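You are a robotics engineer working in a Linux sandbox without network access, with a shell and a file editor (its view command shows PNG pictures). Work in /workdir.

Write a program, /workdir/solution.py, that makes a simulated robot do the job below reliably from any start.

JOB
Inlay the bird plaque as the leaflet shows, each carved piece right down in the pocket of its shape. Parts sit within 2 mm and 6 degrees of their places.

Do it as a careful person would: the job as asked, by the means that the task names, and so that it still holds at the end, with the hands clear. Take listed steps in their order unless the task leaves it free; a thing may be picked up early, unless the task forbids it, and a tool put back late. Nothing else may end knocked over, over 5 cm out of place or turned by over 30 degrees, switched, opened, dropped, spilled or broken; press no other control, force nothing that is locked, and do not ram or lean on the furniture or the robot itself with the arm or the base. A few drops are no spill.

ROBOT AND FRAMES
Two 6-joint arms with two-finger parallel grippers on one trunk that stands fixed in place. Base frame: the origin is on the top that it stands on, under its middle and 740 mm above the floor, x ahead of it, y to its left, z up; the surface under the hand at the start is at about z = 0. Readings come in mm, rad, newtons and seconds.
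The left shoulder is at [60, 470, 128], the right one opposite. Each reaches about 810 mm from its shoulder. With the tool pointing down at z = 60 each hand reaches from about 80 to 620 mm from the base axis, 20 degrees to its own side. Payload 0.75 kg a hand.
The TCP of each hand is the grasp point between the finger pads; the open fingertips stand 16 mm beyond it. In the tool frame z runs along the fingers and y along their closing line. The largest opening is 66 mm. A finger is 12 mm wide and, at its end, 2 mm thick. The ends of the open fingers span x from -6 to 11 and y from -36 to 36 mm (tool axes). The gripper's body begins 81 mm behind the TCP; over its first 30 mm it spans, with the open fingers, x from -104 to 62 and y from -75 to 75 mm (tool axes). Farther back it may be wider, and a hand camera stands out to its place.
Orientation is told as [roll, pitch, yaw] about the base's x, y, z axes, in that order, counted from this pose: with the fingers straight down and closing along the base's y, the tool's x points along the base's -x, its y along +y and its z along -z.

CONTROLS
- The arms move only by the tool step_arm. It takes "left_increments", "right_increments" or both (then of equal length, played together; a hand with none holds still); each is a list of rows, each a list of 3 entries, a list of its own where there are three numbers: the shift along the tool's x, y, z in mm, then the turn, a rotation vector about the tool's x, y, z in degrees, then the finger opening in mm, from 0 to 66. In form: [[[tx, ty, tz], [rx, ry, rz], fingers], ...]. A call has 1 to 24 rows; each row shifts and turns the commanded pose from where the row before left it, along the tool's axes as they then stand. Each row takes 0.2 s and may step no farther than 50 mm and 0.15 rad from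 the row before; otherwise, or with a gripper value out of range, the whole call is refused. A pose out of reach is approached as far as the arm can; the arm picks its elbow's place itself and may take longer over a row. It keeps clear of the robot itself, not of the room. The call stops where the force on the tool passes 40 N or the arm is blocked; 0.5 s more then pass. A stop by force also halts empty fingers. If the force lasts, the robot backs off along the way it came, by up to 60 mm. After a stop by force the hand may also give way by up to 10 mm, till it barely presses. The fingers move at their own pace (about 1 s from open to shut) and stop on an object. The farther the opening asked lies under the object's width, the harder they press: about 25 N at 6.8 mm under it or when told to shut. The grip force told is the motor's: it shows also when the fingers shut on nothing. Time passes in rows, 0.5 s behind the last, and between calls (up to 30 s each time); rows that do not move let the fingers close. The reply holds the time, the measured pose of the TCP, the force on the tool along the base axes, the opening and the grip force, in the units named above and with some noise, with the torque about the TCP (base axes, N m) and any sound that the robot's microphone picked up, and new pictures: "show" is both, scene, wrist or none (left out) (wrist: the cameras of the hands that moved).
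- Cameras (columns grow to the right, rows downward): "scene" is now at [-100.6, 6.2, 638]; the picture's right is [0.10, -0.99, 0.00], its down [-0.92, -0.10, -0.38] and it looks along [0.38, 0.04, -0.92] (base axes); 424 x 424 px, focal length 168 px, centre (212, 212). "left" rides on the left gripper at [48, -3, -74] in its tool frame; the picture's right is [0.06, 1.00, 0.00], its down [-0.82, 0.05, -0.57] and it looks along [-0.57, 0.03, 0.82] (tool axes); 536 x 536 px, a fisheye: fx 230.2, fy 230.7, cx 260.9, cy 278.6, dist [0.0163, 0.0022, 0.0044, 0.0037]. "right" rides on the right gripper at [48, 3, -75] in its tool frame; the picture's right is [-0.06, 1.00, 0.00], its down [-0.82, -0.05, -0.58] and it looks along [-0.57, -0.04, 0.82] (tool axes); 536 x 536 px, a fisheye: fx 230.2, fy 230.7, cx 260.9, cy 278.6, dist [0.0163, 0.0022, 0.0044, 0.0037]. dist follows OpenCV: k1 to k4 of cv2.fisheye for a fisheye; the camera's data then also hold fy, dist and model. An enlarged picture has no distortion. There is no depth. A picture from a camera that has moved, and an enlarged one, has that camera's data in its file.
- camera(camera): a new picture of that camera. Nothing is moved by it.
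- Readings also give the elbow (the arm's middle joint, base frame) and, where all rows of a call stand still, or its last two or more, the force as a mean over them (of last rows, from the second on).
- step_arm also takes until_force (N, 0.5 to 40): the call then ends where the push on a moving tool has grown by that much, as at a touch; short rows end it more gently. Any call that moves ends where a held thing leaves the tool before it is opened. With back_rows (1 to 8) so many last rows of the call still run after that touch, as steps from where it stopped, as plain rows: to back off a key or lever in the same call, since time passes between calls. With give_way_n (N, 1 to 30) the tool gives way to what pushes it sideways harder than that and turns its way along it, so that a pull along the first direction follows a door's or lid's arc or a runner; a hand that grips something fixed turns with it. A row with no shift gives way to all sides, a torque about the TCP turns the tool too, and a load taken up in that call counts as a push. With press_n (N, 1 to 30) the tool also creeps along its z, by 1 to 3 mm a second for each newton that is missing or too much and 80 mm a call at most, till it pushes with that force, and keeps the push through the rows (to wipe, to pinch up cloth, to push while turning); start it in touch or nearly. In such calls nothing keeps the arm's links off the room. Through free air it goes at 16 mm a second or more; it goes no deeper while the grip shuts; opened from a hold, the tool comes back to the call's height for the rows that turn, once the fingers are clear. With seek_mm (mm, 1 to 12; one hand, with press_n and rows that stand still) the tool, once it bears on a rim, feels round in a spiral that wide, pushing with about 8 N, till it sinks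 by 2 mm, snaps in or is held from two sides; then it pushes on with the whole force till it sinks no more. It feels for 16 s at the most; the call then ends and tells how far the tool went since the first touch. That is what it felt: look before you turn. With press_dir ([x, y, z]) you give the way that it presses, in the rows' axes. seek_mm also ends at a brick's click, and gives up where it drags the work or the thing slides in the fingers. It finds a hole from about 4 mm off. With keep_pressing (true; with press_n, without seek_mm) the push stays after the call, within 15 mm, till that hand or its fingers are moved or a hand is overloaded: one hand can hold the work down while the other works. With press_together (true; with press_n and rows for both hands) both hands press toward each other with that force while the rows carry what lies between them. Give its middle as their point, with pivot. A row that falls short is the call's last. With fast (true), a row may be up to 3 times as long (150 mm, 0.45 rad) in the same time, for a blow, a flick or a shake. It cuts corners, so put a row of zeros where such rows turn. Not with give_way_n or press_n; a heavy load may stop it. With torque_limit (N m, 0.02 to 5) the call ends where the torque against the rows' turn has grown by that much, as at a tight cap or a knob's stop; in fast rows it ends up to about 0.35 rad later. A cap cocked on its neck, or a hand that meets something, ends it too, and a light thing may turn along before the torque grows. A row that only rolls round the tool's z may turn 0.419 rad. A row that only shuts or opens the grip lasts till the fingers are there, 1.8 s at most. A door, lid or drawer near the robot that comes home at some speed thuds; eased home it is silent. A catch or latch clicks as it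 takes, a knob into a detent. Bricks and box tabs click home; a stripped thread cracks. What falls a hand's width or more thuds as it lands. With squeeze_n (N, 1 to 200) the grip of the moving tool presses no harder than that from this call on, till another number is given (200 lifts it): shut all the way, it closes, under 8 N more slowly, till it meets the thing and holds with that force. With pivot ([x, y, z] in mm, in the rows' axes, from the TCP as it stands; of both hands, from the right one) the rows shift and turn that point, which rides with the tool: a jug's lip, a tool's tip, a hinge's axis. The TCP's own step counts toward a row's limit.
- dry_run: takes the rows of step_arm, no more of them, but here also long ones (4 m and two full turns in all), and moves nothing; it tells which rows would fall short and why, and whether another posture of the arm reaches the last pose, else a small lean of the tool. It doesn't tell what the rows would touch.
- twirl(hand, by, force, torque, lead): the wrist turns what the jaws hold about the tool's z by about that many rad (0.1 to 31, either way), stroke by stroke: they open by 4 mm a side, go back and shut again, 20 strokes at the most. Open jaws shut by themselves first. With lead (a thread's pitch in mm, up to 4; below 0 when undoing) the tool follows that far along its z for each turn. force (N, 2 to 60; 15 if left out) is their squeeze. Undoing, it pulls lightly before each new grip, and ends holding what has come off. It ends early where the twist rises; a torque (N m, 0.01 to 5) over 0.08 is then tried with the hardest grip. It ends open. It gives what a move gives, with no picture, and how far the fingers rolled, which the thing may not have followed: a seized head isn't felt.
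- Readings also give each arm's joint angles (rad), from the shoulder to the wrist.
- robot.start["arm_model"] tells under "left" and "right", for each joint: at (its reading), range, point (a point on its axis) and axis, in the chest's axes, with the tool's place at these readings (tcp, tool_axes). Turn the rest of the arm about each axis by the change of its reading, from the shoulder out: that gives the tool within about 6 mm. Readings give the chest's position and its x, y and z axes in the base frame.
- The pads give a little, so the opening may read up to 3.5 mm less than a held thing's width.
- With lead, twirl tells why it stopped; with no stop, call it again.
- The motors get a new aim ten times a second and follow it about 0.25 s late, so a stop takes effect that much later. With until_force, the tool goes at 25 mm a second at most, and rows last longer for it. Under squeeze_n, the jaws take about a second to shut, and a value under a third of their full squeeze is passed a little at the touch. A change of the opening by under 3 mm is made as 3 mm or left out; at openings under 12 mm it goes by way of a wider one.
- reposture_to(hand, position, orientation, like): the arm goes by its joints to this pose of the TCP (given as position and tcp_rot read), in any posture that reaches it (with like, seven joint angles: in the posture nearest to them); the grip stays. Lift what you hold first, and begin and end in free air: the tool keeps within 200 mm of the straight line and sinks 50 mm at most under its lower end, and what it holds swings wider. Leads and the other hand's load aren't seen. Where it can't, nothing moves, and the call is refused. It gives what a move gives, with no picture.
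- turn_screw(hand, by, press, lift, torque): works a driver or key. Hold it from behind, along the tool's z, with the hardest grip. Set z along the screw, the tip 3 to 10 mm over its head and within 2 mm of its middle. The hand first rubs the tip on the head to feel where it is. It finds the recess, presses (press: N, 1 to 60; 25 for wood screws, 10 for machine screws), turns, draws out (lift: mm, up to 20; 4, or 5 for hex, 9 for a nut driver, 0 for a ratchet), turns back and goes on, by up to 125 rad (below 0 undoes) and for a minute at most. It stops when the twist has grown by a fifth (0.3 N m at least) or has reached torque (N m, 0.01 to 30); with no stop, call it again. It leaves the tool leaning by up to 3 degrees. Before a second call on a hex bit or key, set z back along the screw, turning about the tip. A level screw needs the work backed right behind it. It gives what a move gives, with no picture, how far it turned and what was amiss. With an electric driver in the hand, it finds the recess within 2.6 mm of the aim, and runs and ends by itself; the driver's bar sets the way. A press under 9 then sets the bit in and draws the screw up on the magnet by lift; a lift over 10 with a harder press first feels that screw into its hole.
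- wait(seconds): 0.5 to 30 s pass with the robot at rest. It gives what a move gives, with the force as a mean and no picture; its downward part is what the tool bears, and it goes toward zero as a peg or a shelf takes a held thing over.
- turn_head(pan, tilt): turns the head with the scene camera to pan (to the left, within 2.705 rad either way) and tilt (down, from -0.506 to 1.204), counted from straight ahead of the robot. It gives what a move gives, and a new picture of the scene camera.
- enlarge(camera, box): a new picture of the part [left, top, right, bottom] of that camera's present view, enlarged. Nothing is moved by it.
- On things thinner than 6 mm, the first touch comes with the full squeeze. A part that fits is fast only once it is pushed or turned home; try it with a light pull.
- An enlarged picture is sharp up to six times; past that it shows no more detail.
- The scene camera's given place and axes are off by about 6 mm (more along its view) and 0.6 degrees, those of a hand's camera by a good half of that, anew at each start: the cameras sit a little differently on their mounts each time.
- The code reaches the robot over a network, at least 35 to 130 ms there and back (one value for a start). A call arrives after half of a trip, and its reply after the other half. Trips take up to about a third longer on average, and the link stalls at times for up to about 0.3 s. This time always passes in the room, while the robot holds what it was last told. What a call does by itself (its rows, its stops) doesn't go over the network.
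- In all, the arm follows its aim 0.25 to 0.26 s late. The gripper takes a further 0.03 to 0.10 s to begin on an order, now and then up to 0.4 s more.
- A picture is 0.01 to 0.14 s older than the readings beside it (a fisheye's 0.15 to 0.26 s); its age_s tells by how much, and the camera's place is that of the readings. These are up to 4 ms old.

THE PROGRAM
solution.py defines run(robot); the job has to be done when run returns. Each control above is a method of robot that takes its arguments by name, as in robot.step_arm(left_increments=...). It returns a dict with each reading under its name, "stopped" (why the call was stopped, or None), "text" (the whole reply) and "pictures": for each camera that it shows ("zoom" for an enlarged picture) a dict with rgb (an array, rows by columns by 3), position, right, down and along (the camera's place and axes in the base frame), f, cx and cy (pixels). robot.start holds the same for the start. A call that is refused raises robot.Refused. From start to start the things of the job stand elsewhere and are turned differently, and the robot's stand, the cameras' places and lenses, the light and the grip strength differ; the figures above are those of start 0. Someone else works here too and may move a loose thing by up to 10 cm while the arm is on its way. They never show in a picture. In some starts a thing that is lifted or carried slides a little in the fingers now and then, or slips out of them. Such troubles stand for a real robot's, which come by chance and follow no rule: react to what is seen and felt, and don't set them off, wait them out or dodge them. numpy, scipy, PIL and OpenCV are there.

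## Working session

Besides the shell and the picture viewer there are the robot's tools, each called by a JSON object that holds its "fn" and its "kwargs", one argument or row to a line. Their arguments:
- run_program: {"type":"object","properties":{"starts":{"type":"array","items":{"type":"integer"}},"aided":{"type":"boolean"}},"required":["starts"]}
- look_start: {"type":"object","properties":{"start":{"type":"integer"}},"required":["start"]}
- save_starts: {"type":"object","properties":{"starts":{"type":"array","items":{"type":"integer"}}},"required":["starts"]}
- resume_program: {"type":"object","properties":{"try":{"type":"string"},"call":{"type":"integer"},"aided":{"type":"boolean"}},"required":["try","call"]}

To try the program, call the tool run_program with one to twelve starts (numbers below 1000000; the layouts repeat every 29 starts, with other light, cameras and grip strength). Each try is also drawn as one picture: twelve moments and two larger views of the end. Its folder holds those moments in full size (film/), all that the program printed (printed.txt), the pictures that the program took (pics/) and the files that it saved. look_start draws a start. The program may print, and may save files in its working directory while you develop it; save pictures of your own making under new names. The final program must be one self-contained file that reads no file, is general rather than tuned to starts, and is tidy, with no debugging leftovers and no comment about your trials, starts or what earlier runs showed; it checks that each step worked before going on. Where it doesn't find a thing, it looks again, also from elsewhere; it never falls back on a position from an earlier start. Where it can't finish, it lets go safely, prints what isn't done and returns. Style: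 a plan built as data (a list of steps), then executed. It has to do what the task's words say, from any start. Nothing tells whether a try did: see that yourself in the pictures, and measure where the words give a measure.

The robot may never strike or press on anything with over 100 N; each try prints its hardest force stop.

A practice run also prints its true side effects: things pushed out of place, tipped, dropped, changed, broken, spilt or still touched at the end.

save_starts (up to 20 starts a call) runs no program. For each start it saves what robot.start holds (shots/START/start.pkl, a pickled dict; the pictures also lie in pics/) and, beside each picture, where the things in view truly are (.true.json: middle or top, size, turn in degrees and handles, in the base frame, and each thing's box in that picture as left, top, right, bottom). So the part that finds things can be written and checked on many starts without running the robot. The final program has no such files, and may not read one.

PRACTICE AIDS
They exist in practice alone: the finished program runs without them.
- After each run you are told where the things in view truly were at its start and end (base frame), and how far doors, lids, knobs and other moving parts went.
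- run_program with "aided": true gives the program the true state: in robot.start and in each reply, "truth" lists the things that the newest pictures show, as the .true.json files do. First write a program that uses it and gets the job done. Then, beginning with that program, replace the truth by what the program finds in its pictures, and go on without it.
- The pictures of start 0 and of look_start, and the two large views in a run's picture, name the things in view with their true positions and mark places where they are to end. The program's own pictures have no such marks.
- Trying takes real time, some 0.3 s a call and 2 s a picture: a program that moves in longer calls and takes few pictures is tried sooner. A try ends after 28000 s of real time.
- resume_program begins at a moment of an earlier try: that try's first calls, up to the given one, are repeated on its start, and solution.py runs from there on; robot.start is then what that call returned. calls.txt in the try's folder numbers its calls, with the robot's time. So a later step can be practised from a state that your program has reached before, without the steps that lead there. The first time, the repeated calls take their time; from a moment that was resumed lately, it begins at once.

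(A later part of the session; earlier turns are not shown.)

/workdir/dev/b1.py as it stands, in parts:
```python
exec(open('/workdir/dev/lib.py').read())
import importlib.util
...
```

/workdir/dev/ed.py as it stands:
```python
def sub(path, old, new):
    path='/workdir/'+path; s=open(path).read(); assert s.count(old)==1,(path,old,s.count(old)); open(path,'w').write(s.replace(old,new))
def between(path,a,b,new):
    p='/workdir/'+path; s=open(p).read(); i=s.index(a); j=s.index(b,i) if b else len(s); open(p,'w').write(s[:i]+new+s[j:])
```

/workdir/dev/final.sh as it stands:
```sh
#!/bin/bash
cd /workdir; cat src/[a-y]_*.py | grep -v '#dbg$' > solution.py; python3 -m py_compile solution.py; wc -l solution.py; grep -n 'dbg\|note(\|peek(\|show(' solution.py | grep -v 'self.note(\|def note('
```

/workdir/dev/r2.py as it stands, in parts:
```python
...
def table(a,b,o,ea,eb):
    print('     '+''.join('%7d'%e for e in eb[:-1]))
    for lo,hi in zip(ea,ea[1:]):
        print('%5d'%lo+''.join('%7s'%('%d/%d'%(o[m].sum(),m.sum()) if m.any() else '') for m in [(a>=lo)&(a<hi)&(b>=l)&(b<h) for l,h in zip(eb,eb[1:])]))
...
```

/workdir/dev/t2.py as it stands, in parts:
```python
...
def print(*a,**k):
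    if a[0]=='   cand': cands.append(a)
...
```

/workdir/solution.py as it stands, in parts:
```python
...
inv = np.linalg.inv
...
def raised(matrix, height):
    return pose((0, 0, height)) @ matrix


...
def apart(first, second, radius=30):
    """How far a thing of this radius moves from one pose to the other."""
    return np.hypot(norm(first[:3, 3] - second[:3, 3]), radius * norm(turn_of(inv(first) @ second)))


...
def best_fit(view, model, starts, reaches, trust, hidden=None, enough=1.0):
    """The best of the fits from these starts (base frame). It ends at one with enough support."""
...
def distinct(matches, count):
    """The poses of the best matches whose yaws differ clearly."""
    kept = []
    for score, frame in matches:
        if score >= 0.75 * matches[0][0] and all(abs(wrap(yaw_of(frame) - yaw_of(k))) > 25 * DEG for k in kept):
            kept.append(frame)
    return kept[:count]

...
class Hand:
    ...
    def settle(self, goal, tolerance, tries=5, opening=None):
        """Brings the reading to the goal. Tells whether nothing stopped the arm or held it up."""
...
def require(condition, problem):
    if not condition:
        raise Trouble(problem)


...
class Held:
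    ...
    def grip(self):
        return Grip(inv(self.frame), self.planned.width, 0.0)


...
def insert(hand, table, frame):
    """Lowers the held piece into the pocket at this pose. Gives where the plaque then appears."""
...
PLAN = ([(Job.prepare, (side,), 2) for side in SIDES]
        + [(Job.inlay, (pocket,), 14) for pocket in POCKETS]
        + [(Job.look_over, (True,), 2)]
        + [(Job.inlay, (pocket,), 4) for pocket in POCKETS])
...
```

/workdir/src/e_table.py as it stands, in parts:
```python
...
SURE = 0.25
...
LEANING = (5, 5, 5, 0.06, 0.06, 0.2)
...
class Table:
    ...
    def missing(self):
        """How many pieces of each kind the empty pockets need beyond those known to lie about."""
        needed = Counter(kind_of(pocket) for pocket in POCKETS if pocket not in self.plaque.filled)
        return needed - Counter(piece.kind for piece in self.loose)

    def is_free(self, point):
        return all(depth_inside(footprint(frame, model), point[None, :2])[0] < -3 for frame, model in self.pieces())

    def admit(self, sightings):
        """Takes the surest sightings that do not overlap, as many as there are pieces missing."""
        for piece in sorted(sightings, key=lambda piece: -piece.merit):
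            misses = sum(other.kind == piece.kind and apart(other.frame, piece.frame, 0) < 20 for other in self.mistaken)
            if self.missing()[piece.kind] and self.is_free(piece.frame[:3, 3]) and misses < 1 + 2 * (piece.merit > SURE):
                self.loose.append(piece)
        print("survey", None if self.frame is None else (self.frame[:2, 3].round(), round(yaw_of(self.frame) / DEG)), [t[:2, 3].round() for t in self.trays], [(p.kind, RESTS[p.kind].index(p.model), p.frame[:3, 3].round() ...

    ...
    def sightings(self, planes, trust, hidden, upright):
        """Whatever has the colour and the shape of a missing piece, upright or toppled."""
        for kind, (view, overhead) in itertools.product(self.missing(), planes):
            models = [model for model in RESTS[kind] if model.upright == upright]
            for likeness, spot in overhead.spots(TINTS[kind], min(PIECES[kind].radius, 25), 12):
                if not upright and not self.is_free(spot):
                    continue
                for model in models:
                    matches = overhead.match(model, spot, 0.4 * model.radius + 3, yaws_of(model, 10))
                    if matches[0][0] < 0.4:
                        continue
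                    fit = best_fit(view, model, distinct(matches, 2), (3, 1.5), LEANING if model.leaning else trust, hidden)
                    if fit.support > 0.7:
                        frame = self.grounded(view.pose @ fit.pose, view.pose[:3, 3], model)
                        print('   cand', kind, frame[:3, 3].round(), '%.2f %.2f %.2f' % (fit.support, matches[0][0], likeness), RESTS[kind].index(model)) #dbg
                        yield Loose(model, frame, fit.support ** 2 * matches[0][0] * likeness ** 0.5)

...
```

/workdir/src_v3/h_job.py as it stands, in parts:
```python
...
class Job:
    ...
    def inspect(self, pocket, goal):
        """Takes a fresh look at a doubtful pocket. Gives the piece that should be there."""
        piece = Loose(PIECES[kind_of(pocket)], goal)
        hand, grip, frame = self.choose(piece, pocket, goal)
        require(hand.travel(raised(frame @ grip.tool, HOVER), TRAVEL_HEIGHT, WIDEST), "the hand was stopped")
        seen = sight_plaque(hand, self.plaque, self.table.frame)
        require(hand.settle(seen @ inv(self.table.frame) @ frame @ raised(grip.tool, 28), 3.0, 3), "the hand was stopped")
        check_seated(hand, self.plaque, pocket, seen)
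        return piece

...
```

```bash
cd /workdir; cat src/c_vision.py; cat dev/dbg.py
```

```text
# ----------------------------------------------------------------------------- seeing

CHROMA = (2.5, 1.5, 1.0)
CONVINCING = 0.82


class View:
    """A picture with its camera: a pinhole, or a fisheye when it has distortion terms."""

    def __init__(self, picture):
        self.rgb = picture["rgb"]
        self.size = self.rgb.shape[0]
        left, _, right = np.linalg.svd(np.column_stack([picture[k] for k in ("right", "down", "along")]))
        self.pose = pose(picture["position"])
        self.pose[:3, :3] = left @ right
        self.focal = np.array([picture["f"], picture.get("fy", picture["f"])], float)
        self.centre = np.array([picture["cx"], picture["cy"]]) - 0.5
        self.dist = picture.get("dist")

    def _stretch(self, angle):
        return 1 + angle ** 2 * np.polyval(self.dist[::-1], angle ** 2)

    def project(self, points):
        """Pixels of points given in the camera's frame."""
        if self.dist is None:
            return points[..., :2] / np.maximum(points[..., 2:], 1e-3) * self.focal + self.centre
        spread = np.hypot(points[..., 0], points[..., 1]) + 1e-9
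        angle = np.arctan2(spread, points[..., 2])
        return points[..., :2] * (angle * self._stretch(angle) / spread)[..., None] * self.focal + self.centre

    def normals(self, edges):
        """Unit steps in the picture to the left of the edges."""
        tangents = unit(self.project(edges.points + 0.05 * edges.directions) - self.project(edges.points))
        return tangents[:, ::-1] * (1, -1)

    def box(self, point, half):
        """The square of pixels that takes in this many mm round a point in the camera's frame."""
        depth = point[2] if self.dist is None else norm(point)
        reach = int(np.clip(half * self.focal[0] / depth, self.size / 12 + 1, self.size / 3))
        column, row = np.clip(self.project(point), reach, self.size - reach).astype(int).tolist()
        return [column - reach, row - reach, column + reach, row + reach]

    def shows(self, pixels, margin=3):
        inside = ((pixels > margin) & (pixels < self.size - 1 - margin)).all(-1)
        if self.dist is not None:
            inside &= norm(pixels - self.centre, axis=-1) < 0.49 * self.size - margin
        return inside

    def smooth(self):
        return cv2.GaussianBlur(self.rgb.astype(np.float32), (0, 0), 0.6 if self.dist is not None else 0.9)

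    def sample(self, pixels):
        return np.stack([map_coordinates(self.smooth[..., k], [pixels[..., 1], pixels[..., 0]],
                                         order=1, mode="nearest") for k in range(3)], -1)


@dataclass
class Fit:
    """A model's pose in the camera's frame, and how well the picture bears it out."""
    pose: np.ndarray
    support: float
    count: int


def measure_edges(view, edges, reach):
    """Looks across each edge (camera frame) for a step in the picture, up to reach pixels away.

    Gives their normals in the picture, the pixels of the best steps and the weight that each deserves.
    """
    pixels = view.project(edges.points)
    normals = view.normals(edges)
    tangents = normals[:, ::-1] * (-1, 1)
    step = 0.5 if reach < 8 else 1.0
    offsets = np.arange(-reach - step, reach + 1.5 * step, step)
    lines = pixels[:, None] + offsets[:, None] * normals[:, None]
    colours = sum(view.sample(lines + side * tangents[:, None]) for side in (-1, 0, 1)) / 3
    slope = np.gradient(colours, step, axis=1)
    level = colours.mean(1) + 25
    signed = (slope * (edges.rise * level.mean(1, keepdims=True) / level)[:, None]).sum(2)
    strength = np.where(edges.rise.any(1)[:, None], signed, norm(slope, axis=2))
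    before, here, after = strength[:, :-2], strength[:, 1:-1], strength[:, 2:]
    contrast = here / (colours[:, 1:-1].mean(2) + 25)
    merit = np.where((here >= before) & (here > after), np.sqrt(np.maximum(contrast, 0)), 0)
    best = (merit * np.exp(-0.7 * (offsets[1:-1] / reach) ** 2)).argmax(1)
    before, here, after, merit = (a[np.arange(len(best)), best] for a in (before, here, after, merit))
    shift = offsets[1:-1][best] + step * 0.5 * (before - after) / np.minimum(before - 2 * here + after, -1e-6)
    weights = np.clip((merit ** 2 - 0.015) / 0.035, 0, 1)
    return normals, pixels + np.clip(shift, -reach - 1, reach + 1)[:, None] * normals, weights


def shown_edges(view, model, frame, hidden):
    """The model's edges (camera frame) that are in view, and the share of a vote that each point has."""
    edges = model.edges(inv(frame)[:3, 3]).moved(frame)
    edges = edges[view.shows(view.project(edges.points)) & (edges.points[:, 2] > 5)]
    if hidden is not None:
        edges = edges[~hidden(edges.points)]
    if len(edges) < 12:
        return edges[:0], np.zeros(0)
    gaps = norm(np.diff(view.project(edges.points), axis=0), axis=1)
    return edges, np.clip(np.minimum(np.append(gaps, gaps[-1]), np.append(gaps[0], gaps)) / 3, 0, 1)


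def judge(view, model, frame, hidden=None):
    """How many of the model's edges are the clearest ones near their places in the view."""
    edges, votes = shown_edges(view, model, frame, hidden)
    if not len(edges):
        return Fit(frame, 0.0, 0)
    _, targets, weights = measure_edges(view, edges, 4.0)
    agreeing = votes[(norm(targets - view.project(edges.points), axis=1) < 1.1) & (weights > 0.15)].sum()
    return Fit(frame, agreeing / votes.sum(), int(agreeing))


def fit_edges(view, model, start, reaches, trust, hidden=None):
    """Moves a model from its start pose (camera frame) until its edges lie on those in the view.

    reaches: how far to search in each round, in mm at the model.
    trust: how far the start may be off, in shift and in turn, or for each of the model's six axes.
    hidden: tells which points (camera frame) something else covers.
    """
    stiffness = np.diag(1 / np.square(np.repeat(trust, 6 // len(trust))))
    noise = 0.375 if view.dist is not None else 0.675
    centre = pose(model.middle)
    current = start @ centre
    for reach in reaches:
        edges, votes = shown_edges(view, model, current @ inv(centre), hidden)
        if not len(edges):
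            break
        pixels = max(reach * view.focal[0] / norm(current[:3, 3]), 2.0)
        normals, targets, weights = measure_edges(view, edges, pixels)
        points = carry(inv(current), edges.points)
        for softness in (0.6, 0.4, 0.25, 0.2):
            placed = carry(current, points)
            here = view.project(placed)
            errors = ((here - targets) * normals).sum(1)
            slide = np.column_stack([((view.project(placed + 0.01 * axis) - here) * normals).sum(1) / 0.01
                                     for axis in current[:3, :3].T])
            jacobian = np.hstack([slide, np.cross(points, slide)])
            scale = max(softness * pixels, noise)
            weight = votes * weights / (1 + (errors / scale) ** 2) ** 2 / (3 * scale ** 2)
            away = inv(start @ centre) @ current
            hessian = stiffness + jacobian.T @ (jacobian * weight[:, None])
            gradient = stiffness @ np.concatenate([away[:3, 3], turn_of(away)]) + jacobian.T @ (weight * errors)
            change = -np.linalg.solve(hessian, gradient)
            current = current @ pose(change[:3], change[3:])
    return judge(view, model, current @ inv(centre), hidden)


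def best_fit(view, model, starts, reaches, trust, hidden=None, enough=1.0):
    """The best of the fits from these starts (base frame). It ends at one with enough support."""
    best = None
    for start in starts:
        fit = fit_edges(view, model, inv(view.pose) @ start, reaches, trust, hidden)
        if best is None or fit.support > best.support + 0.01:
            best = fit
        if best.support > enough:
            break
    return best


def improve(view, model, fit, reaches, trust, hidden):
    """A fit that does not convince is tried again from all round it."""
    if fit.support > CONVINCING:
        return fit
    steps = [pose(sign * reaches[0] * axis) for axis in np.eye(3) for sign in (1, -1)]
    steps += [pose(model.middle, step[:3, 3] / model.radius) @ pose(-model.middle) for step in steps]
    other = best_fit(view, model, [view.pose @ fit.pose @ step for step in steps], reaches, trust, hidden, CONVINCING)
    return other if other.support > fit.support + 0.03 else fit


class Overhead:
    """A square of a level plane as a view shows it, redrawn as seen from straight above."""

    def __init__(self, view, centre, half, cell, hidden=None):
        self.eye, self.cell = view.pose[:3, 3], cell
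        count = 2 * int(half / cell) + 1
        self.corner = np.array(centre, float) - cell * (count // 2) * np.array([1, 1, 0])
        cells = np.stack(np.meshgrid(np.arange(count), np.arange(count)), -1).reshape(-1, 2)
        points = carry(inv(view.pose), self.place(cells))
        pixels = view.project(points)
        seen = view.shows(pixels) & (points[:, 2] > 0)
        if hidden is not None:
            seen &= ~hidden(points)
        self.seen = seen.reshape(count, count)
        blur = 0.4 * cell * view.focal[0] / norm(self.eye - centre)
        picture = cv2.GaussianBlur(view.rgb.astype(np.float32), (0, 0), max(blur, 0.3))
        picture = cv2.remap(picture, pixels.reshape(count, count, 2).astype(np.float32), None, cv2.INTER_LINEAR)
        red, green, blue = np.log(5 + picture).transpose(2, 0, 1)
        self.colour = np.dstack([red - green, blue - green, green])

    def place(self, cells):
        return self.corner + at_height(np.atleast_2d(cells) * self.cell, 0)

    def ridges(self):
        """For each of eight directions, how clear an edge runs that way at each cell."""
        weighted = self.colour * np.float32(CHROMA)
        along_x, along_y = (cv2.Sobel(weighted, -1, *order) / 8 for order in ((1, 0), (0, 1)))
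        inner = cv2.erode(self.seen.astype(np.uint8), np.ones((3, 3), np.uint8)) > 0
        maps = []
        for angle in np.arange(8) * np.pi / 8:
            across = norm(along_y * np.cos(angle) - along_x * np.sin(angle), axis=2)
            along = norm(along_x * np.cos(angle) + along_y * np.sin(angle), axis=2)
            clear = np.maximum(across - along, 0)
            clear = clear / (clear + 0.04)
            clear[~inner] = clear[inner].mean() if inner.any() else 0
            maps.append(cv2.GaussianBlur(clear.astype(np.float32), (0, 0), 0.9))
        return np.array(maps)

    def spots(self, tint, radius, count):
        """The likeliest patches of this colour, on wood or on walnut, as (likeness, middle)."""
        if not self.seen.any():
            return []
        colour = np.where(self.seen[..., None], self.colour, np.median(self.colour[self.seen], 0))
        coarse = max(1, round(8 / self.cell))
        ground = median_filter(colour[::coarse, ::coarse], (15, 15, 1), mode="reflect")
        contrast = colour - cv2.resize(ground, colour.shape[:2])
        likeness = np.maximum(resemblance(contrast, tint), 0.8 * resemblance(contrast, np.subtract(tint, WALNUT)))
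        likeness = cv2.GaussianBlur(likeness.astype(np.float32), (0, 0), 0.4 * radius / self.cell)
        peaks = np.argwhere((likeness == maximum_filter(likeness, int(radius / self.cell) | 1)) & (likeness > 0.2))
        peaks = peaks[np.argsort(-likeness[tuple(peaks.T)])[:count]]
        return [(likeness[tuple(peak)], self.place(peak[::-1])[0]) for peak in peaks]

    def match(self, model, centre, span, yaws, scales=(1,)):
        """The model's best upright pose at each yaw near the centre, best first, as (score, pose)."""
        reach = int(span / self.cell)
        pad = reach + int(1.5 * model.radius / self.cell) + 20
        windows = sliding_window_view(np.pad(self.ridges, ((0, 0), (pad, pad), (pad, pad))),
                                      (2 * reach + 1, 2 * reach + 1), (1, 2))
        middle = np.round((centre[:2] - self.corner[:2]) / self.cell)
        top = self.place(middle)[0]
        results = []
        for yaw in yaws:
            frame = flat_pose(*top[:2], top[2] - model.height, yaw)
            edges = model.edges(carry(inv(frame), self.eye)).moved(frame)
            edges = edges[::max(1, len(edges) // 150)]
            flat = sight_at(edges.points, self.eye, top[2]) - top
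            heading = sight_at(edges.points + edges.directions, self.eye, top[2]) - top - flat
            way = np.round(np.arctan2(heading[:, 1], heading[:, 0]) * 8 / np.pi).astype(int) % 8
            best = (-1,)
            for scale in scales:
                cells = np.round(middle + scale * flat[:, :2] / self.cell).astype(int) + pad - reach
                cells = np.clip(cells, 0, windows.shape[1] - 1)
                scores = windows[way, cells[:, 1], cells[:, 0]].mean(0)
                if scores.max() > best[0]:
                    shift = np.array(np.unravel_index(scores.argmax(), scores.shape))[::-1] - reach
                    best = scores.max(), self.eye + (self.place(middle + shift)[0] - self.eye) / scale
            results.append((best[0], flat_pose(*best[1][:2], best[1][2] - model.height, yaw)))
        return sorted(results, key=lambda result: -result[0])


def resemblance(contrast, tint):
    """From 0 to 1: how well colour contrasts agree with the one expected. Brightness counts least."""
    weights = np.array([1, 1, 0.4])
    tint = np.asarray(tint) * weights
    return np.exp(-(norm(contrast * weights - tint, axis=-1) / (0.5 * norm(tint) + 0.02)) ** 2)


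def distinct(matches, count):
    """The poses of the best matches whose yaws differ clearly."""
    kept = []
    for score, frame in matches:
        if score >= 0.75 * matches[0][0] and all(abs(wrap(yaw_of(frame) - yaw_of(k))) > 25 * DEG for k in kept):
            kept.append(frame)
    return kept[:count]

import os, pickle, time
NOTES = []
if "peek" not in globals():
    def peek(hand): pass
def show(T):
    return "[%.2f %.2f %.2f | %.1f %.1f %.1f]" % (*T[:3, 3], *turn_of(T) / DEG)
def note(what, view, model, fit, hidden=None, hand=None):
    P = model.edges(inv(fit.pose)[:3, 3]).moved(fit.pose).points
    if hidden: P = P[~hidden(P)]
    NOTES.append(dict(what=what, tag=view.tag, px=view.project(P).astype(np.float32), support=fit.support, count=fit.count, pose=fit.pose, cam=view.pose,
                      filled=dict(getattr(model, "filled", {})),
                      hand=hand and dict(side=hand.side, camera=hand.camera, width=hand.width, held=hand.held and (hand.held.kind, hand.held.frame))))
    print("  fit", what, view.tag, "%.2f" % fit.support, fit.count)
class Recorder:
    def __init__(self, robot):
        self._r = robot; self.start = robot.start; self.Refused = robot.Refused; self.calls = []
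        for k, p in self.start["pictures"].items(): p["tag"] = "000_" + k
    def __getattr__(self, name):
        def call(**kw):
            o = getattr(self._r, name)(**kw)
            for k, p in o.get("pictures", {}).items(): p["tag"] = "%03d_%s" % (len(self.calls) + 1, k)
            self.calls.append((name, kw, {k: ({n: {a: b for a, b in p.items() if a != "rgb"} for n, p in v.items()} if k == "pictures" else v) for k, v in o.items()}))
            return o
        return call
_view_init = View.__init__
def _init(self, picture):
    _view_init(self, picture); self.tag = picture.get("tag")
View.__init__ = _init
_run = run
def run(robot):
    import builtins, traceback
    log = open("log.txt", "w"); real = builtins.print; rec = Recorder(robot)
    def say(*a, **k):
        real("#%d" % len(rec.calls), *a, file=log, flush=True)
        if str(a[0]).startswith(("Not done", "Done")) or str(a[0]).startswith(("STOP", "Looking")) and "SEED" not in globals(): real("#%d" % len(rec.calls), *a)
    globals()["print"] = say
    try:
        _run(rec)
    except Exception:
        traceback.print_exc(file=log); raise
    finally:
        pickle.dump((rec.calls, NOTES), open("log.pkl", "wb")); log.close()
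```

```bash
cd /workdir; for n in 1001 1002 1045 1709; do sed -n "${n}p" solution.py; done; cat > /tmp/e.py <<'EOF'
import sys; sys.path.insert(0,'/workdir/dev')
from ed import *
sub('src/e_table.py','''            misses = sum(other.kind == piece.kind and apart(other.frame, piece.frame, 0) < 20 for other in self.mistaken)
            if self.missing()[piece.kind] and self.is_free(piece.frame[:3, 3]) and misses < 1 + 2 * (piece.merit > SURE):
                self.loose.append(piece)
''','''            misses = sum(miss.kind == piece.kind and apart(miss.frame, piece.frame, 0) < 20 for miss in self.mistaken)
            credible = misses < 1 + 2 * (piece.merit > SURE)
            if credible and self.missing()[piece.kind] and self.is_free(piece.frame[:3, 3]):
                self.loose.append(piece)
''')
sub('src/e_table.py','''                    fit = best_fit(view, model, distinct(matches, 2), (3, 1.5), LEANING if model.leaning else trust, hidden)
''','''                    fit = best_fit(view, model, distinct(matches, 2), (3, 1.5),
                                   LEANING if model.leaning else trust, hidden)
''')
sub('src/h_job.py','''        require(hand.settle(seen @ inv(self.table.frame) @ frame @ raised(grip.tool, 28), 3.0, 3), "the hand was stopped")
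''','''        near = seen @ inv(self.table.frame) @ frame @ raised(grip.tool, 28)
        require(hand.settle(near, 3.0, 3), "the hand was stopped")
''')
EOF
python3 /tmp/e.py; dev/final.sh; awk 'length>120 {print FILENAME": "FNR": "length}' solution.py
python3 - <<'EOF'
import ast,re
s=open('/workdir/solution.py').read()
t=ast.parse(s)
names=[]
for n in ast.walk(t):
    if isinstance(n,(ast.FunctionDef,ast.ClassDef)): names.append(n.name)
    if isinstance(n,ast.Name) and isinstance(n.ctx,ast.Store): names.append(n.id)
    if isinstance(n,ast.Attribute) and isinstance(n.ctx,ast.Store): names.append(n.attr)
    if isinstance(n,ast.alias): names.append((n.asname or n.name))
print([n for n in set(names) if len(re.findall(r'\b'+re.escape(n)+r'\b',s))<2])
EOF
grep -n "print(" solution.py; grep -n -B2 -A1 '^# ------' solution.py | head -60
```

```text
            misses = sum(other.kind == piece.kind and apart(other.frame, piece.frame, 0) < 20 for other in self.mistaken)
            if self.missing()[piece.kind] and self.is_free(piece.frame[:3, 3]) and misses < 1 + 2 * (piece.merit > SURE):
                    fit = best_fit(view, model, distinct(matches, 2), (3, 1.5), LEANING if model.leaning else trust, hidden)
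        require(hand.settle(seen @ inv(self.table.frame) @ frame @ raised(grip.tool, 28), 3.0, 3), "the hand was stopped")
1772 solution.py
['__len__', '__getitem__']
962:def footprint(frame, model):
996:        return all(depth_inside(footprint(frame, model), point[None, :2])[0] < -3 for frame, model in self.pieces())
1059:            if depth_inside(footprint(ground, shape), resting[None, :2, 3])[0] > 0:
1067:                     if frame is not None and depth_inside(footprint(frame, shape), point[None, :2])[0] > 0), 0.0)
1070:        return depth_inside(footprint(self.frame, Plaque), frame[None, :2, 3])[0] > -margin
1088:                room[low] = np.minimum(room[low], -depth_inside(footprint(frame, model), points[low]))
1090:            to_rim = np.abs(depth_inside(footprint(tray, Tray), points) - 2.5) - 3
1686:            gap = -depth_inside(footprint(goal, PIECES[kind]), footprint(piece.frame, piece.model)).max()
1766:                print(f"Looking again: {trouble}.")
1772:    print("Not done: " + ", ".join(missing) if missing else "Done: every piece is inlaid.")
13-from scipy.spatial.transform import Rotation
14-
15:# ----------------------------------------------------------------------------- geometry
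16-# Lengths are in mm and angles in rad. A pose is a 4 x 4 matrix.
--
114-
115-
116:# ----------------------------------------------------------------------------- the kit's shapes
117-
--
431-        return hidden
432-
433:# ----------------------------------------------------------------------------- seeing
434-
--
697-    return kept[:count]
698-
699:# ----------------------------------------------------------------------------- the arms
700-
--
911-        return fit.support > 0.6
912-
913:# ----------------------------------------------------------------------------- what lies on the table
914-
--
1092-        return room
1093-
1094:# ----------------------------------------------------------------------------- choosing hands and grips
1095-
--
1280-
1281-
1282:# ----------------------------------------------------------------------------- what a hand does
1283-# Even when corrected, a hand's readings are a little off, by an amount that changes only slowly with
--
1581-
1582-
1583:# ----------------------------------------------------------------------------- the job
1584-
```

```bash
cd /workdir; cat > /tmp/e.py <<'EOF'
import glob
p='/workdir/src/a_geometry.py'; s=open(p).read()
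s='''"""Inlays the bird plaque: twelve carved pieces, each right down in the pocket of its shape.

The scene camera finds the plaque and the pieces by their known outlines. A hand takes a piece,
measures with its own camera how the piece sits in the fingers and where the pocket is, lowers it
in line and checks that it is seated. The plan is the list PLAN at the end of the file.
"""
'''+s
open(p,'w').write(s)
files=sorted(glob.glob('/workdir/src/[a-y]_*.py'))
for f in files:
    s=open(f).read().strip('\n')+'\n'
    if f!=files[-1]: s+='\n\n'
    open(f,'w').write(s)
EOF
python3 /tmp/e.py; dev/final.sh; grep -n -B3 '^# ------' solution.py | head -60; cp solution.py final_v1.py
```

```text
1782 solution.py
18-from scipy.spatial import ConvexHull
19-from scipy.spatial.transform import Rotation
20-
21:# ----------------------------------------------------------------------------- geometry
--
119-    return np.vstack(points), np.array(sides)
120-
121-
122:# ----------------------------------------------------------------------------- the kit's shapes
--
437-        return hidden
438-
439-
440:# ----------------------------------------------------------------------------- seeing
--
704-    return kept[:count]
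705-
706-
707:# ----------------------------------------------------------------------------- the arms
--
919-        return fit.support > 0.6
920-
921-
922:# ----------------------------------------------------------------------------- what lies on the table
--
1101-        return room
1102-
1103-
1104:# ----------------------------------------------------------------------------- choosing hands and grips
--
1289-    return best
1290-
1291-
1292:# ----------------------------------------------------------------------------- what a hand does
--
1590-        plaque.doubtful.discard(pocket)
1591-
1592-
1593:# ----------------------------------------------------------------------------- the job
```

{"fn": "run_program", "kwargs": {
  "starts": [89,93,101,102,105,108,111,112,115,116]
}}

```text
start 89: the program ran to its end; ended at 714 s after 668 calls; force stops 0; side effects: none; picture: runs/025_start89/film.png
truly, at the start (base frame, mm): walnut plaque middle [351.0, 16.0, 12.0], turned -74.0 degrees; bird body middle [401.0, 350.0, 16.0], turned -102.0 degrees; bird wing middle [411.0, 245.0, 15.0], turned -65.0 degrees; bird tail middle [325.0, 234.0, 16.0], turned -125.0 degrees; branch middle [282.0, 351.0, 15.0], turned -80.0 degrees; long leaf middle [401.0, -187.0, 15.0], turned -90.0 degrees; long leaf middle [400.0, -264.0, 15.0], turned -105.0 degrees; long leaf middle [400.0, -340.0, 15.0], turned -150.0 degrees; short leaf middle [296.0, -188.0, 15.0], turned -120.0 degrees; short leaf middle [296.0, -263.0, 15.0], turned -80.0 degrees; short leaf middle [296.0, -338.0, 15.0], turned -25.0 degrees; berry middle [160.0, 354.0, 9.0], turned 99.0 degrees; berry middle [260.0, 215.0, 15.0], turned -90.0 degrees; leaf tray middle [355.0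, -265.0, 8.0], turned -90.0 degrees; bird tray middle [355.0, 305.0, 8.0], turned -90.0 degrees; leaflet middle [600.0, 20.0, 133.0], turned -90.0 degrees
truly, at the end (base frame, mm): walnut plaque middle [343.0, 28.0, 12.0], turned -77.0 degrees; bird body middle [355.0, 38.0, 28.0], turned -77.0 degrees; bird wing middle [349.0, 28.0, 41.0], turned -77.0 degrees; bird tail middle [301.0, -6.0, 28.0], turned -77.0 degrees; branch middle [295.0, 53.0, 27.0], turned -85.0 degrees; long leaf middle [317.0, -50.0, 27.0], turned 143.0 degrees; long leaf middle [346.0, 98.0, 27.0], turned -62.0 degrees; long leaf middle [417.0, -20.0, 27.0], turned -111.0 degrees; short leaf middle [399.0, 108.0, 27.0], turned -42.0 degrees; short leaf middle [365.0, -38.0, 27.0], turned -157.0 degrees; short leaf middle [255.0, 76.0, 27.0], turned 49.0 degrees; berry middle [264.0, 22.0, 27.0], turned -40.0 degrees; berry middle [423.0, 25.0, 27.0], turned -137.0 degrees; bird tray middle [355.0, 305.0, 8.0], turned -90.0 degrees; leaf tray middle [355.0, -265.0, 8.0], turned -90.0 degrees; duster middle [321.0, -521.0, 19.0], its own corners [[269.0, -541.0, 7.0], [227.0, -470.0, 1.0], [316.0, -547.0, 44.0], [369.0, -599.0, 1.0]], 21% lying open
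Done: every piece is inlaid.

start 93: the program ran to its end; ended at 549 s after 524 calls; force stops 0; side effects: none; picture: runs/025_start93/film.png
truly, at the start (base frame, mm): walnut plaque middle [313.0, 35.0, 12.0], turned -82.0 degrees; bird body middle [401.0, 350.0, 16.0], turned -102.0 degrees; bird wing middle [411.0, 245.0, 15.0], turned -65.0 degrees; bird tail middle [325.0, 234.0, 16.0], turned -125.0 degrees; branch middle [282.0, 351.0, 15.0], turned -80.0 degrees; long leaf middle [401.0, -187.0, 15.0], turned -90.0 degrees; long leaf middle [400.0, -264.0, 15.0], turned -105.0 degrees; long leaf middle [400.0, -340.0, 15.0], turned -150.0 degrees; short leaf middle [296.0, -188.0, 15.0], turned -120.0 degrees; short leaf middle [296.0, -263.0, 15.0], turned -80.0 degrees; short leaf middle [296.0, -338.0, 15.0], turned -25.0 degrees; berry middle [188.0, 335.0, 9.0], turned 67.0 degrees; berry middle [260.0, 215.0, 15.0], turned -90.0 degrees; leaf tray middle [355.0, -265.0, 8.0], turned -90.0 degrees; bird tray middle [355.0, 305.0, 8.0], turned -90.0 degrees; leaflet middle [606.0, 27.0, 133.0], turned -91.0 degrees
truly, at the end (base frame, mm): walnut plaque middle [313.0, 35.0, 12.0], turned -82.0 degrees; bird body middle [327.0, 45.0, 28.0], turned -82.0 degrees; bird wing middle [319.0, 35.0, 41.0], turned -82.0 degrees; bird tail middle [269.0, 4.0, 28.0], turned -82.0 degrees; branch middle [269.0, 63.0, 27.0], turned -90.0 degrees; long leaf middle [322.0, 104.0, 27.0], turned -66.0 degrees; long leaf middle [384.0, -19.0, 27.0], turned -116.0 degrees; long leaf middle [280.0, -41.0, 27.0], turned 138.0 degrees; short leaf middle [376.0, 111.0, 27.0], turned -47.0 degrees; short leaf middle [331.0, -32.0, 27.0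], turned -162.0 degrees; short leaf middle [230.0, 91.0, 27.0], turned 43.0 degrees; berry middle [234.0, 35.0, 27.0], turned -180.0 degrees; berry middle [394.0, 26.0, 27.0], turned -112.0 degrees; bird tray middle [355.0, 305.0, 8.0], turned -90.0 degrees; leaf tray middle [355.0, -265.0, 8.0], turned -90.0 degrees; duster middle [321.0, -521.0, 19.0], its own corners [[269.0, -541.0, 7.0], [227.0, -470.0, 1.0], [316.0, -547.0, 44.0], [369.0, -599.0, 1.0]], 21% lying open
Done: every piece is inlaid.

start 101: the program ran to its end; ended at 640 s after 588 calls; force stops 0; side effects: none; picture: runs/025_start101/film.png
truly, at the start (base frame, mm): walnut plaque middle [350.0, 32.0, 12.0], turned -81.0 degrees; bird body middle [401.0, 350.0, 16.0], turned -102.0 degrees; bird wing middle [411.0, 246.0, 15.0], turned -65.0 degrees; bird tail middle [325.0, 234.0, 16.0], turned -125.0 degrees; branch middle [281.0, 351.0, 15.0], turned -80.0 degrees; long leaf middle [401.0, -187.0, 15.0], turned -90.0 degrees; long leaf middle [400.0, -263.0, 15.0], turned -105.0 degrees; long leaf middle [400.0, -340.0, 15.0], turned -150.0 degrees; short leaf middle [296.0, -188.0, 15.0], turned -120.0 degrees; short leaf middle [296.0, -263.0, 15.0], turned -80.0 degrees; short leaf middle [296.0, -338.0, 15.0], turned -25.0 degrees; berry middle [243.0, 372.0, 15.0], turned 41.0 degrees; berry middle [260.0, 215.0, 15.0], turned -90.0 degrees; leaf tray middle [355.0, -265.0, 8.0], turned -90.0 degrees; bird tray middle [355.0, 305.0, 8.0], turned -90.0 degrees; leaflet middle [620.0, -8.0, 133.0], turned -91.0 degrees
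truly, at the end (base frame, mm): walnut plaque middle [350.0, 32.0, 12.0], turned -81.0 degrees; bird body middle [364.0, 42.0, 28.0], turned -81.0 degrees; bird wing middle [357.0, 32.0, 41.0], turned -81.0 degrees; bird tail middle [306.0, 1.0, 28.0], turned -81.0 degrees; branch middle [305.0, 61.0, 27.0], turned -89.0 degrees; long leaf middle [358.0, 101.0, 27.0], turned -65.0 degrees; long leaf middle [422.0, -21.0, 27.0], turned -116.0 degrees; long leaf middle [318.0, -45.0, 27.0], turned 139.0 degrees; short leaf middle [368.0, -35.0, 27.0], turned -161.0 degrees; short leaf middle [412.0, 108.0, 27.0], turned -46.0 degrees; short leaf middle [266.0, 86.0, 27.0], turned 44.0 degrees; berry middle [271.0, 32.0, 27.0], turned 35.0 degrees; berry middle [431.0, 24.0, 27.0], turned -126.0 degrees; bird tray middle [355.0, 305.0, 8.0], turned -90.0 degrees; leaf tray middle [355.0, -265.0, 8.0], turned -90.0 degrees; duster middle [321.0, -521.0, 19.0], its own corners [[269.0, -541.0, 7.0], [227.0, -470.0, 1.0], [317.0, -547.0, 44.0], [369.0, -599.0, 1.0]], 21% lying open
Looking again: the short leaf is not where it was.
Done: every piece is inlaid.

start 102: the program ran to its end; ended at 549 s after 515 calls; force stops 0; side effects: none; picture: runs/025_start102/film.png
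truly, at the start (base frame, mm): walnut plaque middle [342.0, 24.0, 12.0], turned -20.0 degrees; bird body middle [401.0, 350.0, 16.0], turned -102.0 degrees; bird wing middle [411.0, 245.0, 15.0], turned -65.0 degrees; bird tail middle [325.0, 234.0, 16.0], turned -125.0 degrees; branch middle [282.0, 351.0, 15.0], turned -80.0 degrees; long leaf middle [395.0, -187.0, 15.0], turned -91.0 degrees; long leaf middle [393.0, -263.0, 15.0], turned -106.0 degrees; long leaf middle [391.0, -339.0, 15.0], turned -151.0 degrees; short leaf middle [290.0, -185.0, 15.0], turned -121.0 degrees; short leaf middle [289.0, -260.0, 15.0], turned -81.0 degrees; short leaf middle [287.0, -335.0, 15.0], turned -26.0 degrees; berry middle [156.0, 253.0, 9.0], turned -19.0 degrees; berry middle [260.0, 215.0, 15.0], turned -90.0 degrees; leaf tray middle [348.0, -263.0, 8.0], turned -91.0 degrees; bird tray middle [355.0, 305.0, 8.0], turned -90.0 degrees; leaflet middle [612.0, 68.0, 133.0], turned -92.0 degrees
truly, at the end (base frame, mm): walnut plaque middle [342.0, 24.0, 12.0], turned -20.0 degrees; bird body middle [339.0, 40.0, 28.0], turned -20.0 degrees; bird wing middle [344.0, 30.0, 41.0], turned -20.0 degrees; bird tail middle [348.0, -28.0, 28.0], turned -20.0 degrees; branch middle [295.0, -1.0, 27.0], turned -28.0 degrees; long leaf middle [285.0, 65.0, 27.0], turned -5.0 degrees; long leaf middle [422.0, 61.0, 27.0], turned -54.0 degrees; long leaf middle [393.0, -41.0, 27.0], turned -160.0 degrees; short leaf middle [305.0, 116.0, 27.0], turned 15.0 degrees; short leaf middle [409.0, 8.0, 27.0], turned -100.0 degrees; short leaf middle [254.0, -22.0, 27.0], turned 105.0 degrees; berry middle [304.0, -45.0, 27.0], turned 110.0 degrees; berry middle [387.0, 91.0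, 27.0], turned -109.0 degrees; bird tray middle [355.0, 305.0, 8.0], turned -90.0 degrees; leaf tray middle [348.0, -263.0, 8.0], turned -91.0 degrees; duster middle [321.0, -521.0, 19.0], its own corners [[269.0, -541.0, 7.0], [227.0, -470.0, 1.0], [316.0, -547.0, 44.0], [369.0, -599.0, 1.0]], 21% lying open
Done: every piece is inlaid.

start 105: the program ran to its end; ended at 614 s after 539 calls; force stops 0; side effects: none; picture: runs/025_start105/film.png
truly, at the start (base frame, mm): walnut plaque middle [320.0, 10.0, 12.0], turned -82.0 degrees; bird body middle [401.0, 350.0, 16.0], turned -102.0 degrees; bird wing middle [411.0, 245.0, 15.0], turned -65.0 degrees; bird tail middle [325.0, 234.0, 16.0], turned -125.0 degrees; branch middle [282.0, 351.0, 15.0], turned -80.0 degrees; long leaf middle [401.0, -187.0, 15.0], turned -90.0 degrees; long leaf middle [400.0, -264.0, 15.0], turned -105.0 degrees; long leaf middle [400.0, -340.0, 15.0], turned -150.0 degrees; short leaf middle [296.0, -188.0, 15.0], turned -120.0 degrees; short leaf middle [296.0, -263.0, 15.0], turned -80.0 degrees; short leaf middle [296.0, -338.0, 15.0], turned -25.0 degrees; berry middle [167.0, 258.0, 9.0], turned -23.0 degrees; berry middle [260.0, 215.0, 15.0], turned -90.0 degrees; bird tray middle [355.0, 305.0, 8.0], turned -90.0 degrees; leaf tray middle [355.0, -265.0, 8.0], turned -90.0 degrees; leaflet middle [613.0, 19.0, 133.0], turned -90.0 degrees
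truly, at the end (base frame, mm): walnut plaque middle [320.0, 11.0, 12.0], turned -82.0 degrees; bird body middle [333.0, 21.0, 28.0], turned -82.0 degrees; bird wing middle [325.0, 12.0, 41.0], turned -82.0 degrees; bird tail middle [276.0, -20.0, 28.0], turned -82.0 degrees; branch middle [275.0, 39.0, 27.0], turned -90.0 degrees; long leaf middle [328.0, 80.0, 27.0], turned -66.0 degrees; long leaf middle [390.0, -43.0, 27.0], turned -117.0 degrees; long leaf middle [288.0, -65.0, 27.0], turned 138.0 degrees; short leaf middle [382.0, 86.0, 27.0], turned -47.0 degrees; short leaf middle [337.0, -57.0, 27.0], turned -162.0 degrees; short leaf middle [237.0, 66.0, 27.0], turned 43.0 degrees; berry middle [240.0, 11.0, 27.0], turned 44.0 degrees; berry middle [400.0, 2.0, 27.0], turned -111.0 degrees; bird tray middle [355.0, 305.0, 8.0], turned -90.0 degrees; leaf tray middle [355.0, -265.0, 8.0], turned -90.0 degrees; duster middle [321.0, -521.0, 19.0], its own corners [[269.0, -541.0, 7.0], [227.0, -470.0, 1.0], [316.0, -547.0, 44.0], [369.0, -599.0, 1.0]], 21% lying open
Done: every piece is inlaid.

start 108: the program ran to its end; ended at 655 s after 596 calls; force stops 0; side effects: none; picture: runs/025_start108/film.png
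truly, at the start (base frame, mm): walnut plaque middle [293.0, 30.0, 12.0], turned -107.0 degrees; bird body middle [401.0, 350.0, 16.0], turned -102.0 degrees; bird wing middle [411.0, 246.0, 15.0], turned -65.0 degrees; bird tail middle [325.0, 234.0, 16.0], turned -125.0 degrees; branch middle [281.0, 351.0, 15.0], turned -80.0 degrees; long leaf middle [401.0, -187.0, 15.0], turned -90.0 degrees; long leaf middle [400.0, -263.0, 15.0], turned -105.0 degrees; long leaf middle [400.0, -340.0, 15.0], turned -150.0 degrees; short leaf middle [296.0, -188.0, 15.0], turned -120.0 degrees; short leaf middle [296.0, -263.0, 15.0], turned -80.0 degrees; short leaf middle [296.0, -338.0, 15.0], turned -25.0 degrees; berry middle [225.0, 382.0, 15.0], turned -90.0 degrees; berry middle [260.0, 215.0, 15.0], turned -90.0 degrees; leaf tray middle [355.0, -265.0, 8.0], turned -90.0 degrees; bird tray middle [355.0, 305.0, 8.0], turned -90.0 degrees; leaflet middle [616.0, 26.0, 133.0], turned -90.0 degrees
truly, at the end (base frame, mm): walnut plaque middle [293.0, 30.0, 12.0], turned -107.0 degrees; bird body middle [309.0, 33.0, 28.0], turned -107.0 degrees; bird wing middle [298.0, 28.0, 41.0], turned -107.0 degrees; bird tail middle [240.0, 21.0, 28.0], turned -107.0 degrees; branch middle [265.0, 75.0, 27.0], turned -115.0 degrees; long leaf middle [231.0, -24.0, 27.0], turned 113.0 degrees; long leaf middle [333.0, -49.0, 27.0], turned -142.0 degrees; long leaf middle [331.0, 89.0, 27.0], turned -92.0 degrees; short leaf middle [382.0, 71.0, 27.0], turned -73.0 degrees; short leaf middle [242.0, 116.0, 27.0], turned 19.0 degrees; short leaf middle [279.0, -39.0, 27.0], turned 173.0 degrees; berry middle [222.0, 65.0, 27.0], turned -152.0 degrees; berry middle [362.0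, -12.0, 27.0], turned -107.0 degrees; bird tray middle [352.0, 306.0, 8.0], turned -90.0 degrees; leaf tray middle [355.0, -265.0, 8.0], turned -90.0 degrees; duster middle [321.0, -521.0, 19.0], its own corners [[269.0, -541.0, 7.0], [227.0, -470.0, 1.0], [317.0, -547.0, 44.0], [369.0, -599.0, 1.0]], 21% lying open
Looking again: something is in the long leaf's way.
Done: every piece is inlaid.

start 111: the program ran to its end; ended at 599 s after 543 calls; force stops 0; side effects: none; picture: runs/025_start111/film.png
truly, at the start (base frame, mm): walnut plaque middle [359.0, 13.0, 12.0], turned -14.0 degrees; bird body middle [401.0, 350.0, 16.0], turned -102.0 degrees; bird wing middle [411.0, 245.0, 15.0], turned -65.0 degrees; bird tail middle [325.0, 234.0, 16.0], turned -125.0 degrees; branch middle [282.0, 351.0, 15.0], turned -80.0 degrees; long leaf middle [401.0, -187.0, 15.0], turned -90.0 degrees; long leaf middle [400.0, -264.0, 15.0], turned -105.0 degrees; long leaf middle [400.0, -340.0, 15.0], turned -150.0 degrees; short leaf middle [296.0, -188.0, 15.0], turned -120.0 degrees; short leaf middle [296.0, -263.0, 15.0], turned -80.0 degrees; short leaf middle [296.0, -338.0, 15.0], turned -25.0 degrees; berry middle [235.0, 366.0, 15.0], turned -179.0 degrees; berry middle [260.0, 215.0, 15.0], turned -90.0 degrees; leaf tray middle [355.0, -265.0, 8.0], turned -90.0 degrees; bird tray middle [355.0, 305.0, 8.0], turned -90.0 degrees; leaflet middle [614.0, 13.0, 133.0], turned -91.0 degrees
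truly, at the end (base frame, mm): walnut plaque middle [359.0, 13.0, 12.0], turned -14.0 degrees; bird body middle [355.0, 30.0, 28.0], turned -14.0 degrees; bird wing middle [361.0, 20.0, 41.0], turned -13.0 degrees; bird tail middle [371.0, -38.0, 28.0], turned -13.0 degrees; branch middle [315.0, -17.0, 27.0], turned -22.0 degrees; long leaf middle [298.0, 47.0, 27.0], turned 1.0 degrees; long leaf middle [435.0, 59.0, 27.0], turned -48.0 degrees; long leaf middle [416.0, -45.0, 27.0], turned -155.0 degrees; short leaf middle [313.0, 100.0, 27.0], turned 21.0 degrees; short leaf middle [429.0, 4.0, 27.0], turned -94.0 degrees; short leaf middle [276.0, -43.0, 27.0], turned 111.0 degrees; berry middle [329.0, -60.0, 27.0], turned -72.0 degrees; berry middle [397.0, 84.0, 27.0], turned -133.0 degrees; bird tray middle [355.0, 305.0, 8.0], turned -90.0 degrees; leaf tray middle [355.0, -265.0, 8.0], turned -90.0 degrees; duster middle [321.0, -521.0, 19.0], its own corners [[269.0, -541.0, 7.0], [227.0, -470.0, 1.0], [316.0, -547.0, 44.0], [369.0, -599.0, 1.0]], 21% lying open
Looking again: the hand was stopped with the body.
Done: every piece is inlaid.

start 112: the program ran to its end; ended at 573 s after 522 calls; force stops 0; side effects: none; picture: runs/025_start112/film.png
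truly, at the start (base frame, mm): walnut plaque middle [346.0, 10.0, 12.0], turned -177.0 degrees; bird body middle [401.0, 350.0, 16.0], turned -102.0 degrees; bird wing middle [411.0, 246.0, 15.0], turned -65.0 degrees; bird tail middle [325.0, 234.0, 16.0], turned -125.0 degrees; branch middle [281.0, 351.0, 15.0], turned -80.0 degrees; long leaf middle [401.0, -187.0, 15.0], turned -90.0 degrees; long leaf middle [400.0, -263.0, 15.0], turned -105.0 degrees; long leaf middle [400.0, -340.0, 15.0], turned -150.0 degrees; short leaf middle [296.0, -188.0, 15.0], turned -120.0 degrees; short leaf middle [296.0, -263.0, 15.0], turned -80.0 degrees; short leaf middle [296.0, -338.0, 15.0], turned -25.0 degrees; berry middle [236.0, 349.0, 15.0], turned 87.0 degrees; berry middle [260.0, 215.0, 15.0], turned -90.0 degrees; leaf tray middle [355.0, -265.0, 8.0], turned -90.0 degrees; bird tray middle [355.0, 305.0, 8.0], turned -90.0 degrees; leaflet middle [616.0, 0.0, 133.0], turned -91.0 degrees
truly, at the end (base frame, mm): walnut plaque middle [346.0, 9.0, 12.0], turned -177.0 degrees; bird body middle [354.0, -6.0, 28.0], turned -177.0 degrees; bird wing middle [345.0, 2.0, 41.0], turned -178.0 degrees; bird tail middle [319.0, 56.0, 28.0], turned -177.0 degrees; branch middle [379.0, 51.0, 27.0], turned 175.0 degrees; long leaf middle [273.0, 49.0, 27.0], turned 43.0 degrees; long leaf middle [286.0, -55.0, 27.0], turned 148.0 degrees; long leaf middle [414.0, -6.0, 27.0], turned -162.0 degrees; short leaf middle [415.0, -61.0, 27.0], turned -143.0 degrees; short leaf middle [277.0, -2.0, 27.0], turned 103.0 degrees; short leaf middle [409.0, 86.0, 27.0], turned -52.0 degrees; berry middle [354.0, 87.0, 27.0], turned 1.0 degrees; berry middle [329.0, -70.0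, 27.0], turned -134.0 degrees; bird tray middle [355.0, 305.0, 8.0], turned -90.0 degrees; leaf tray middle [355.0, -265.0, 8.0], turned -90.0 degrees; duster middle [321.0, -521.0, 19.0], its own corners [[269.0, -541.0, 7.0], [227.0, -470.0, 1.0], [317.0, -547.0, 44.0], [369.0, -599.0, 1.0]], 21% lying open
Done: every piece is inlaid.

start 115: the program ran to its end; ended at 608 s after 580 calls; force stops 0; side effects: none; picture: runs/025_start115/film.png
truly, at the start (base frame, mm): walnut plaque middle [343.0, 24.0, 12.0], turned -95.0 degrees; bird body middle [401.0, 350.0, 16.0], turned -102.0 degrees; bird wing middle [411.0, 245.0, 15.0], turned -65.0 degrees; bird tail middle [325.0, 234.0, 16.0], turned -125.0 degrees; branch middle [282.0, 351.0, 15.0], turned -80.0 degrees; long leaf middle [401.0, -187.0, 15.0], turned -90.0 degrees; long leaf middle [400.0, -264.0, 15.0], turned -105.0 degrees; long leaf middle [400.0, -340.0, 15.0], turned -150.0 degrees; short leaf middle [296.0, -188.0, 15.0], turned -120.0 degrees; short leaf middle [296.0, -263.0, 15.0], turned -80.0 degrees; short leaf middle [296.0, -338.0, 15.0], turned -25.0 degrees; berry middle [225.0, 380.0, 15.0], turned -144.0 degrees; berry middle [260.0, 215.0, 15.0], turned -90.0 degrees; leaf tray middle [355.0, -265.0, 8.0], turned -90.0 degrees; bird tray middle [355.0, 305.0, 8.0], turned -90.0 degrees; leaflet middle [618.0, 17.0, 133.0], turned -91.0 degrees
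truly, at the end (base frame, mm): walnut plaque middle [343.0, 24.0, 12.0], turned -95.0 degrees; bird body middle [358.0, 30.0, 28.0], turned -95.0 degrees; bird wing middle [348.0, 23.0, 41.0], turned -95.0 degrees; bird tail middle [293.0, 5.0, 28.0], turned -96.0 degrees; branch middle [306.0, 63.0, 27.0], turned -103.0 degrees; long leaf middle [399.0, -45.0, 27.0], turned -130.0 degrees; long leaf middle [293.0, -41.0, 27.0], turned 125.0 degrees; long leaf middle [367.0, 89.0, 27.0], turned -81.0 degrees; short leaf middle [422.0, 83.0, 27.0], turned -62.0 degrees; short leaf middle [344.0, -46.0, 27.0], turned -176.0 degrees; short leaf middle [275.0, 98.0, 27.0], turned 30.0 degrees; berry middle [266.0, 43.0, 27.0], turned 105.0 degrees; berry middle [418.0, -3.0, 27.0], turned -127.0 degrees; bird tray middle [353.0, 305.0, 8.0], turned -90.0 degrees; leaf tray middle [355.0, -265.0, 8.0], turned -90.0 degrees; duster middle [321.0, -521.0, 19.0], its own corners [[269.0, -541.0, 7.0], [227.0, -470.0, 1.0], [316.0, -547.0, 44.0], [369.0, -599.0, 1.0]], 21% lying open
Looking again: the long leaf is not where it was.
Done: every piece is inlaid.

start 116: the program ran to its end; ended at 632 s after 590 calls; force stops 0; side effects: none; picture: runs/025_start116/film.png
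truly, at the start (base frame, mm): walnut plaque middle [318.0, 22.0, 12.0], turned -77.0 degrees; bird body middle [401.0, 350.0, 16.0], turned -102.0 degrees; bird wing middle [411.0, 246.0, 15.0], turned -65.0 degrees; bird tail middle [325.0, 234.0, 16.0], turned -125.0 degrees; branch middle [281.0, 351.0, 15.0], turned -80.0 degrees; long leaf middle [396.0, -176.0, 15.0], turned -91.0 degrees; long leaf middle [395.0, -252.0, 15.0], turned -106.0 degrees; long leaf middle [393.0, -328.0, 15.0], turned -151.0 degrees; short leaf middle [291.0, -174.0, 15.0], turned -121.0 degrees; short leaf middle [291.0, -250.0, 15.0], turned -81.0 degrees; short leaf middle [289.0, -325.0, 15.0], turned -26.0 degrees; berry middle [119.0, 283.0, 9.0], turned -159.0 degrees; berry middle [260.0, 215.0, 15.0], turned -90.0 degrees; leaf tray middle [350.0, -252.0, 8.0], turned -91.0 degrees; bird tray middle [355.0, 305.0, 8.0], turned -90.0 degrees; leaflet middle [612.0, 25.0, 133.0], turned -90.0 degrees
truly, at the end (base frame, mm): walnut plaque middle [318.0, 22.0, 12.0], turned -77.0 degrees; bird body middle [331.0, 33.0, 28.0], turned -77.0 degrees; bird wing middle [324.0, 23.0, 41.0], turned -77.0 degrees; bird tail middle [277.0, -13.0, 28.0], turned -77.0 degrees; branch middle [271.0, 47.0, 27.0], turned -86.0 degrees; long leaf middle [321.0, 91.0, 27.0], turned -62.0 degrees; long leaf middle [392.0, -26.0, 27.0], turned -112.0 degrees; long leaf middle [292.0, -56.0, 27.0], turned 143.0 degrees; short leaf middle [375.0, 103.0, 27.0], turned -43.0 degrees; short leaf middle [341.0, -44.0, 27.0], turned -158.0 degrees; short leaf middle [231.0, 71.0, 27.0], turned 48.0 degrees; berry middle [240.0, 16.0, 27.0], turned -12.0 degrees; berry middle [398.0, 19.0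, 27.0], turned -106.0 degrees; bird tray middle [355.0, 305.0, 8.0], turned -90.0 degrees; leaf tray middle [350.0, -252.0, 8.0], turned -91.0 degrees; duster middle [321.0, -521.0, 19.0], its own corners [[269.0, -541.0, 7.0], [227.0, -470.0, 1.0], [317.0, -547.0, 44.0], [369.0, -599.0, 1.0]], 21% lying open
Done: every piece is inlaid.
```

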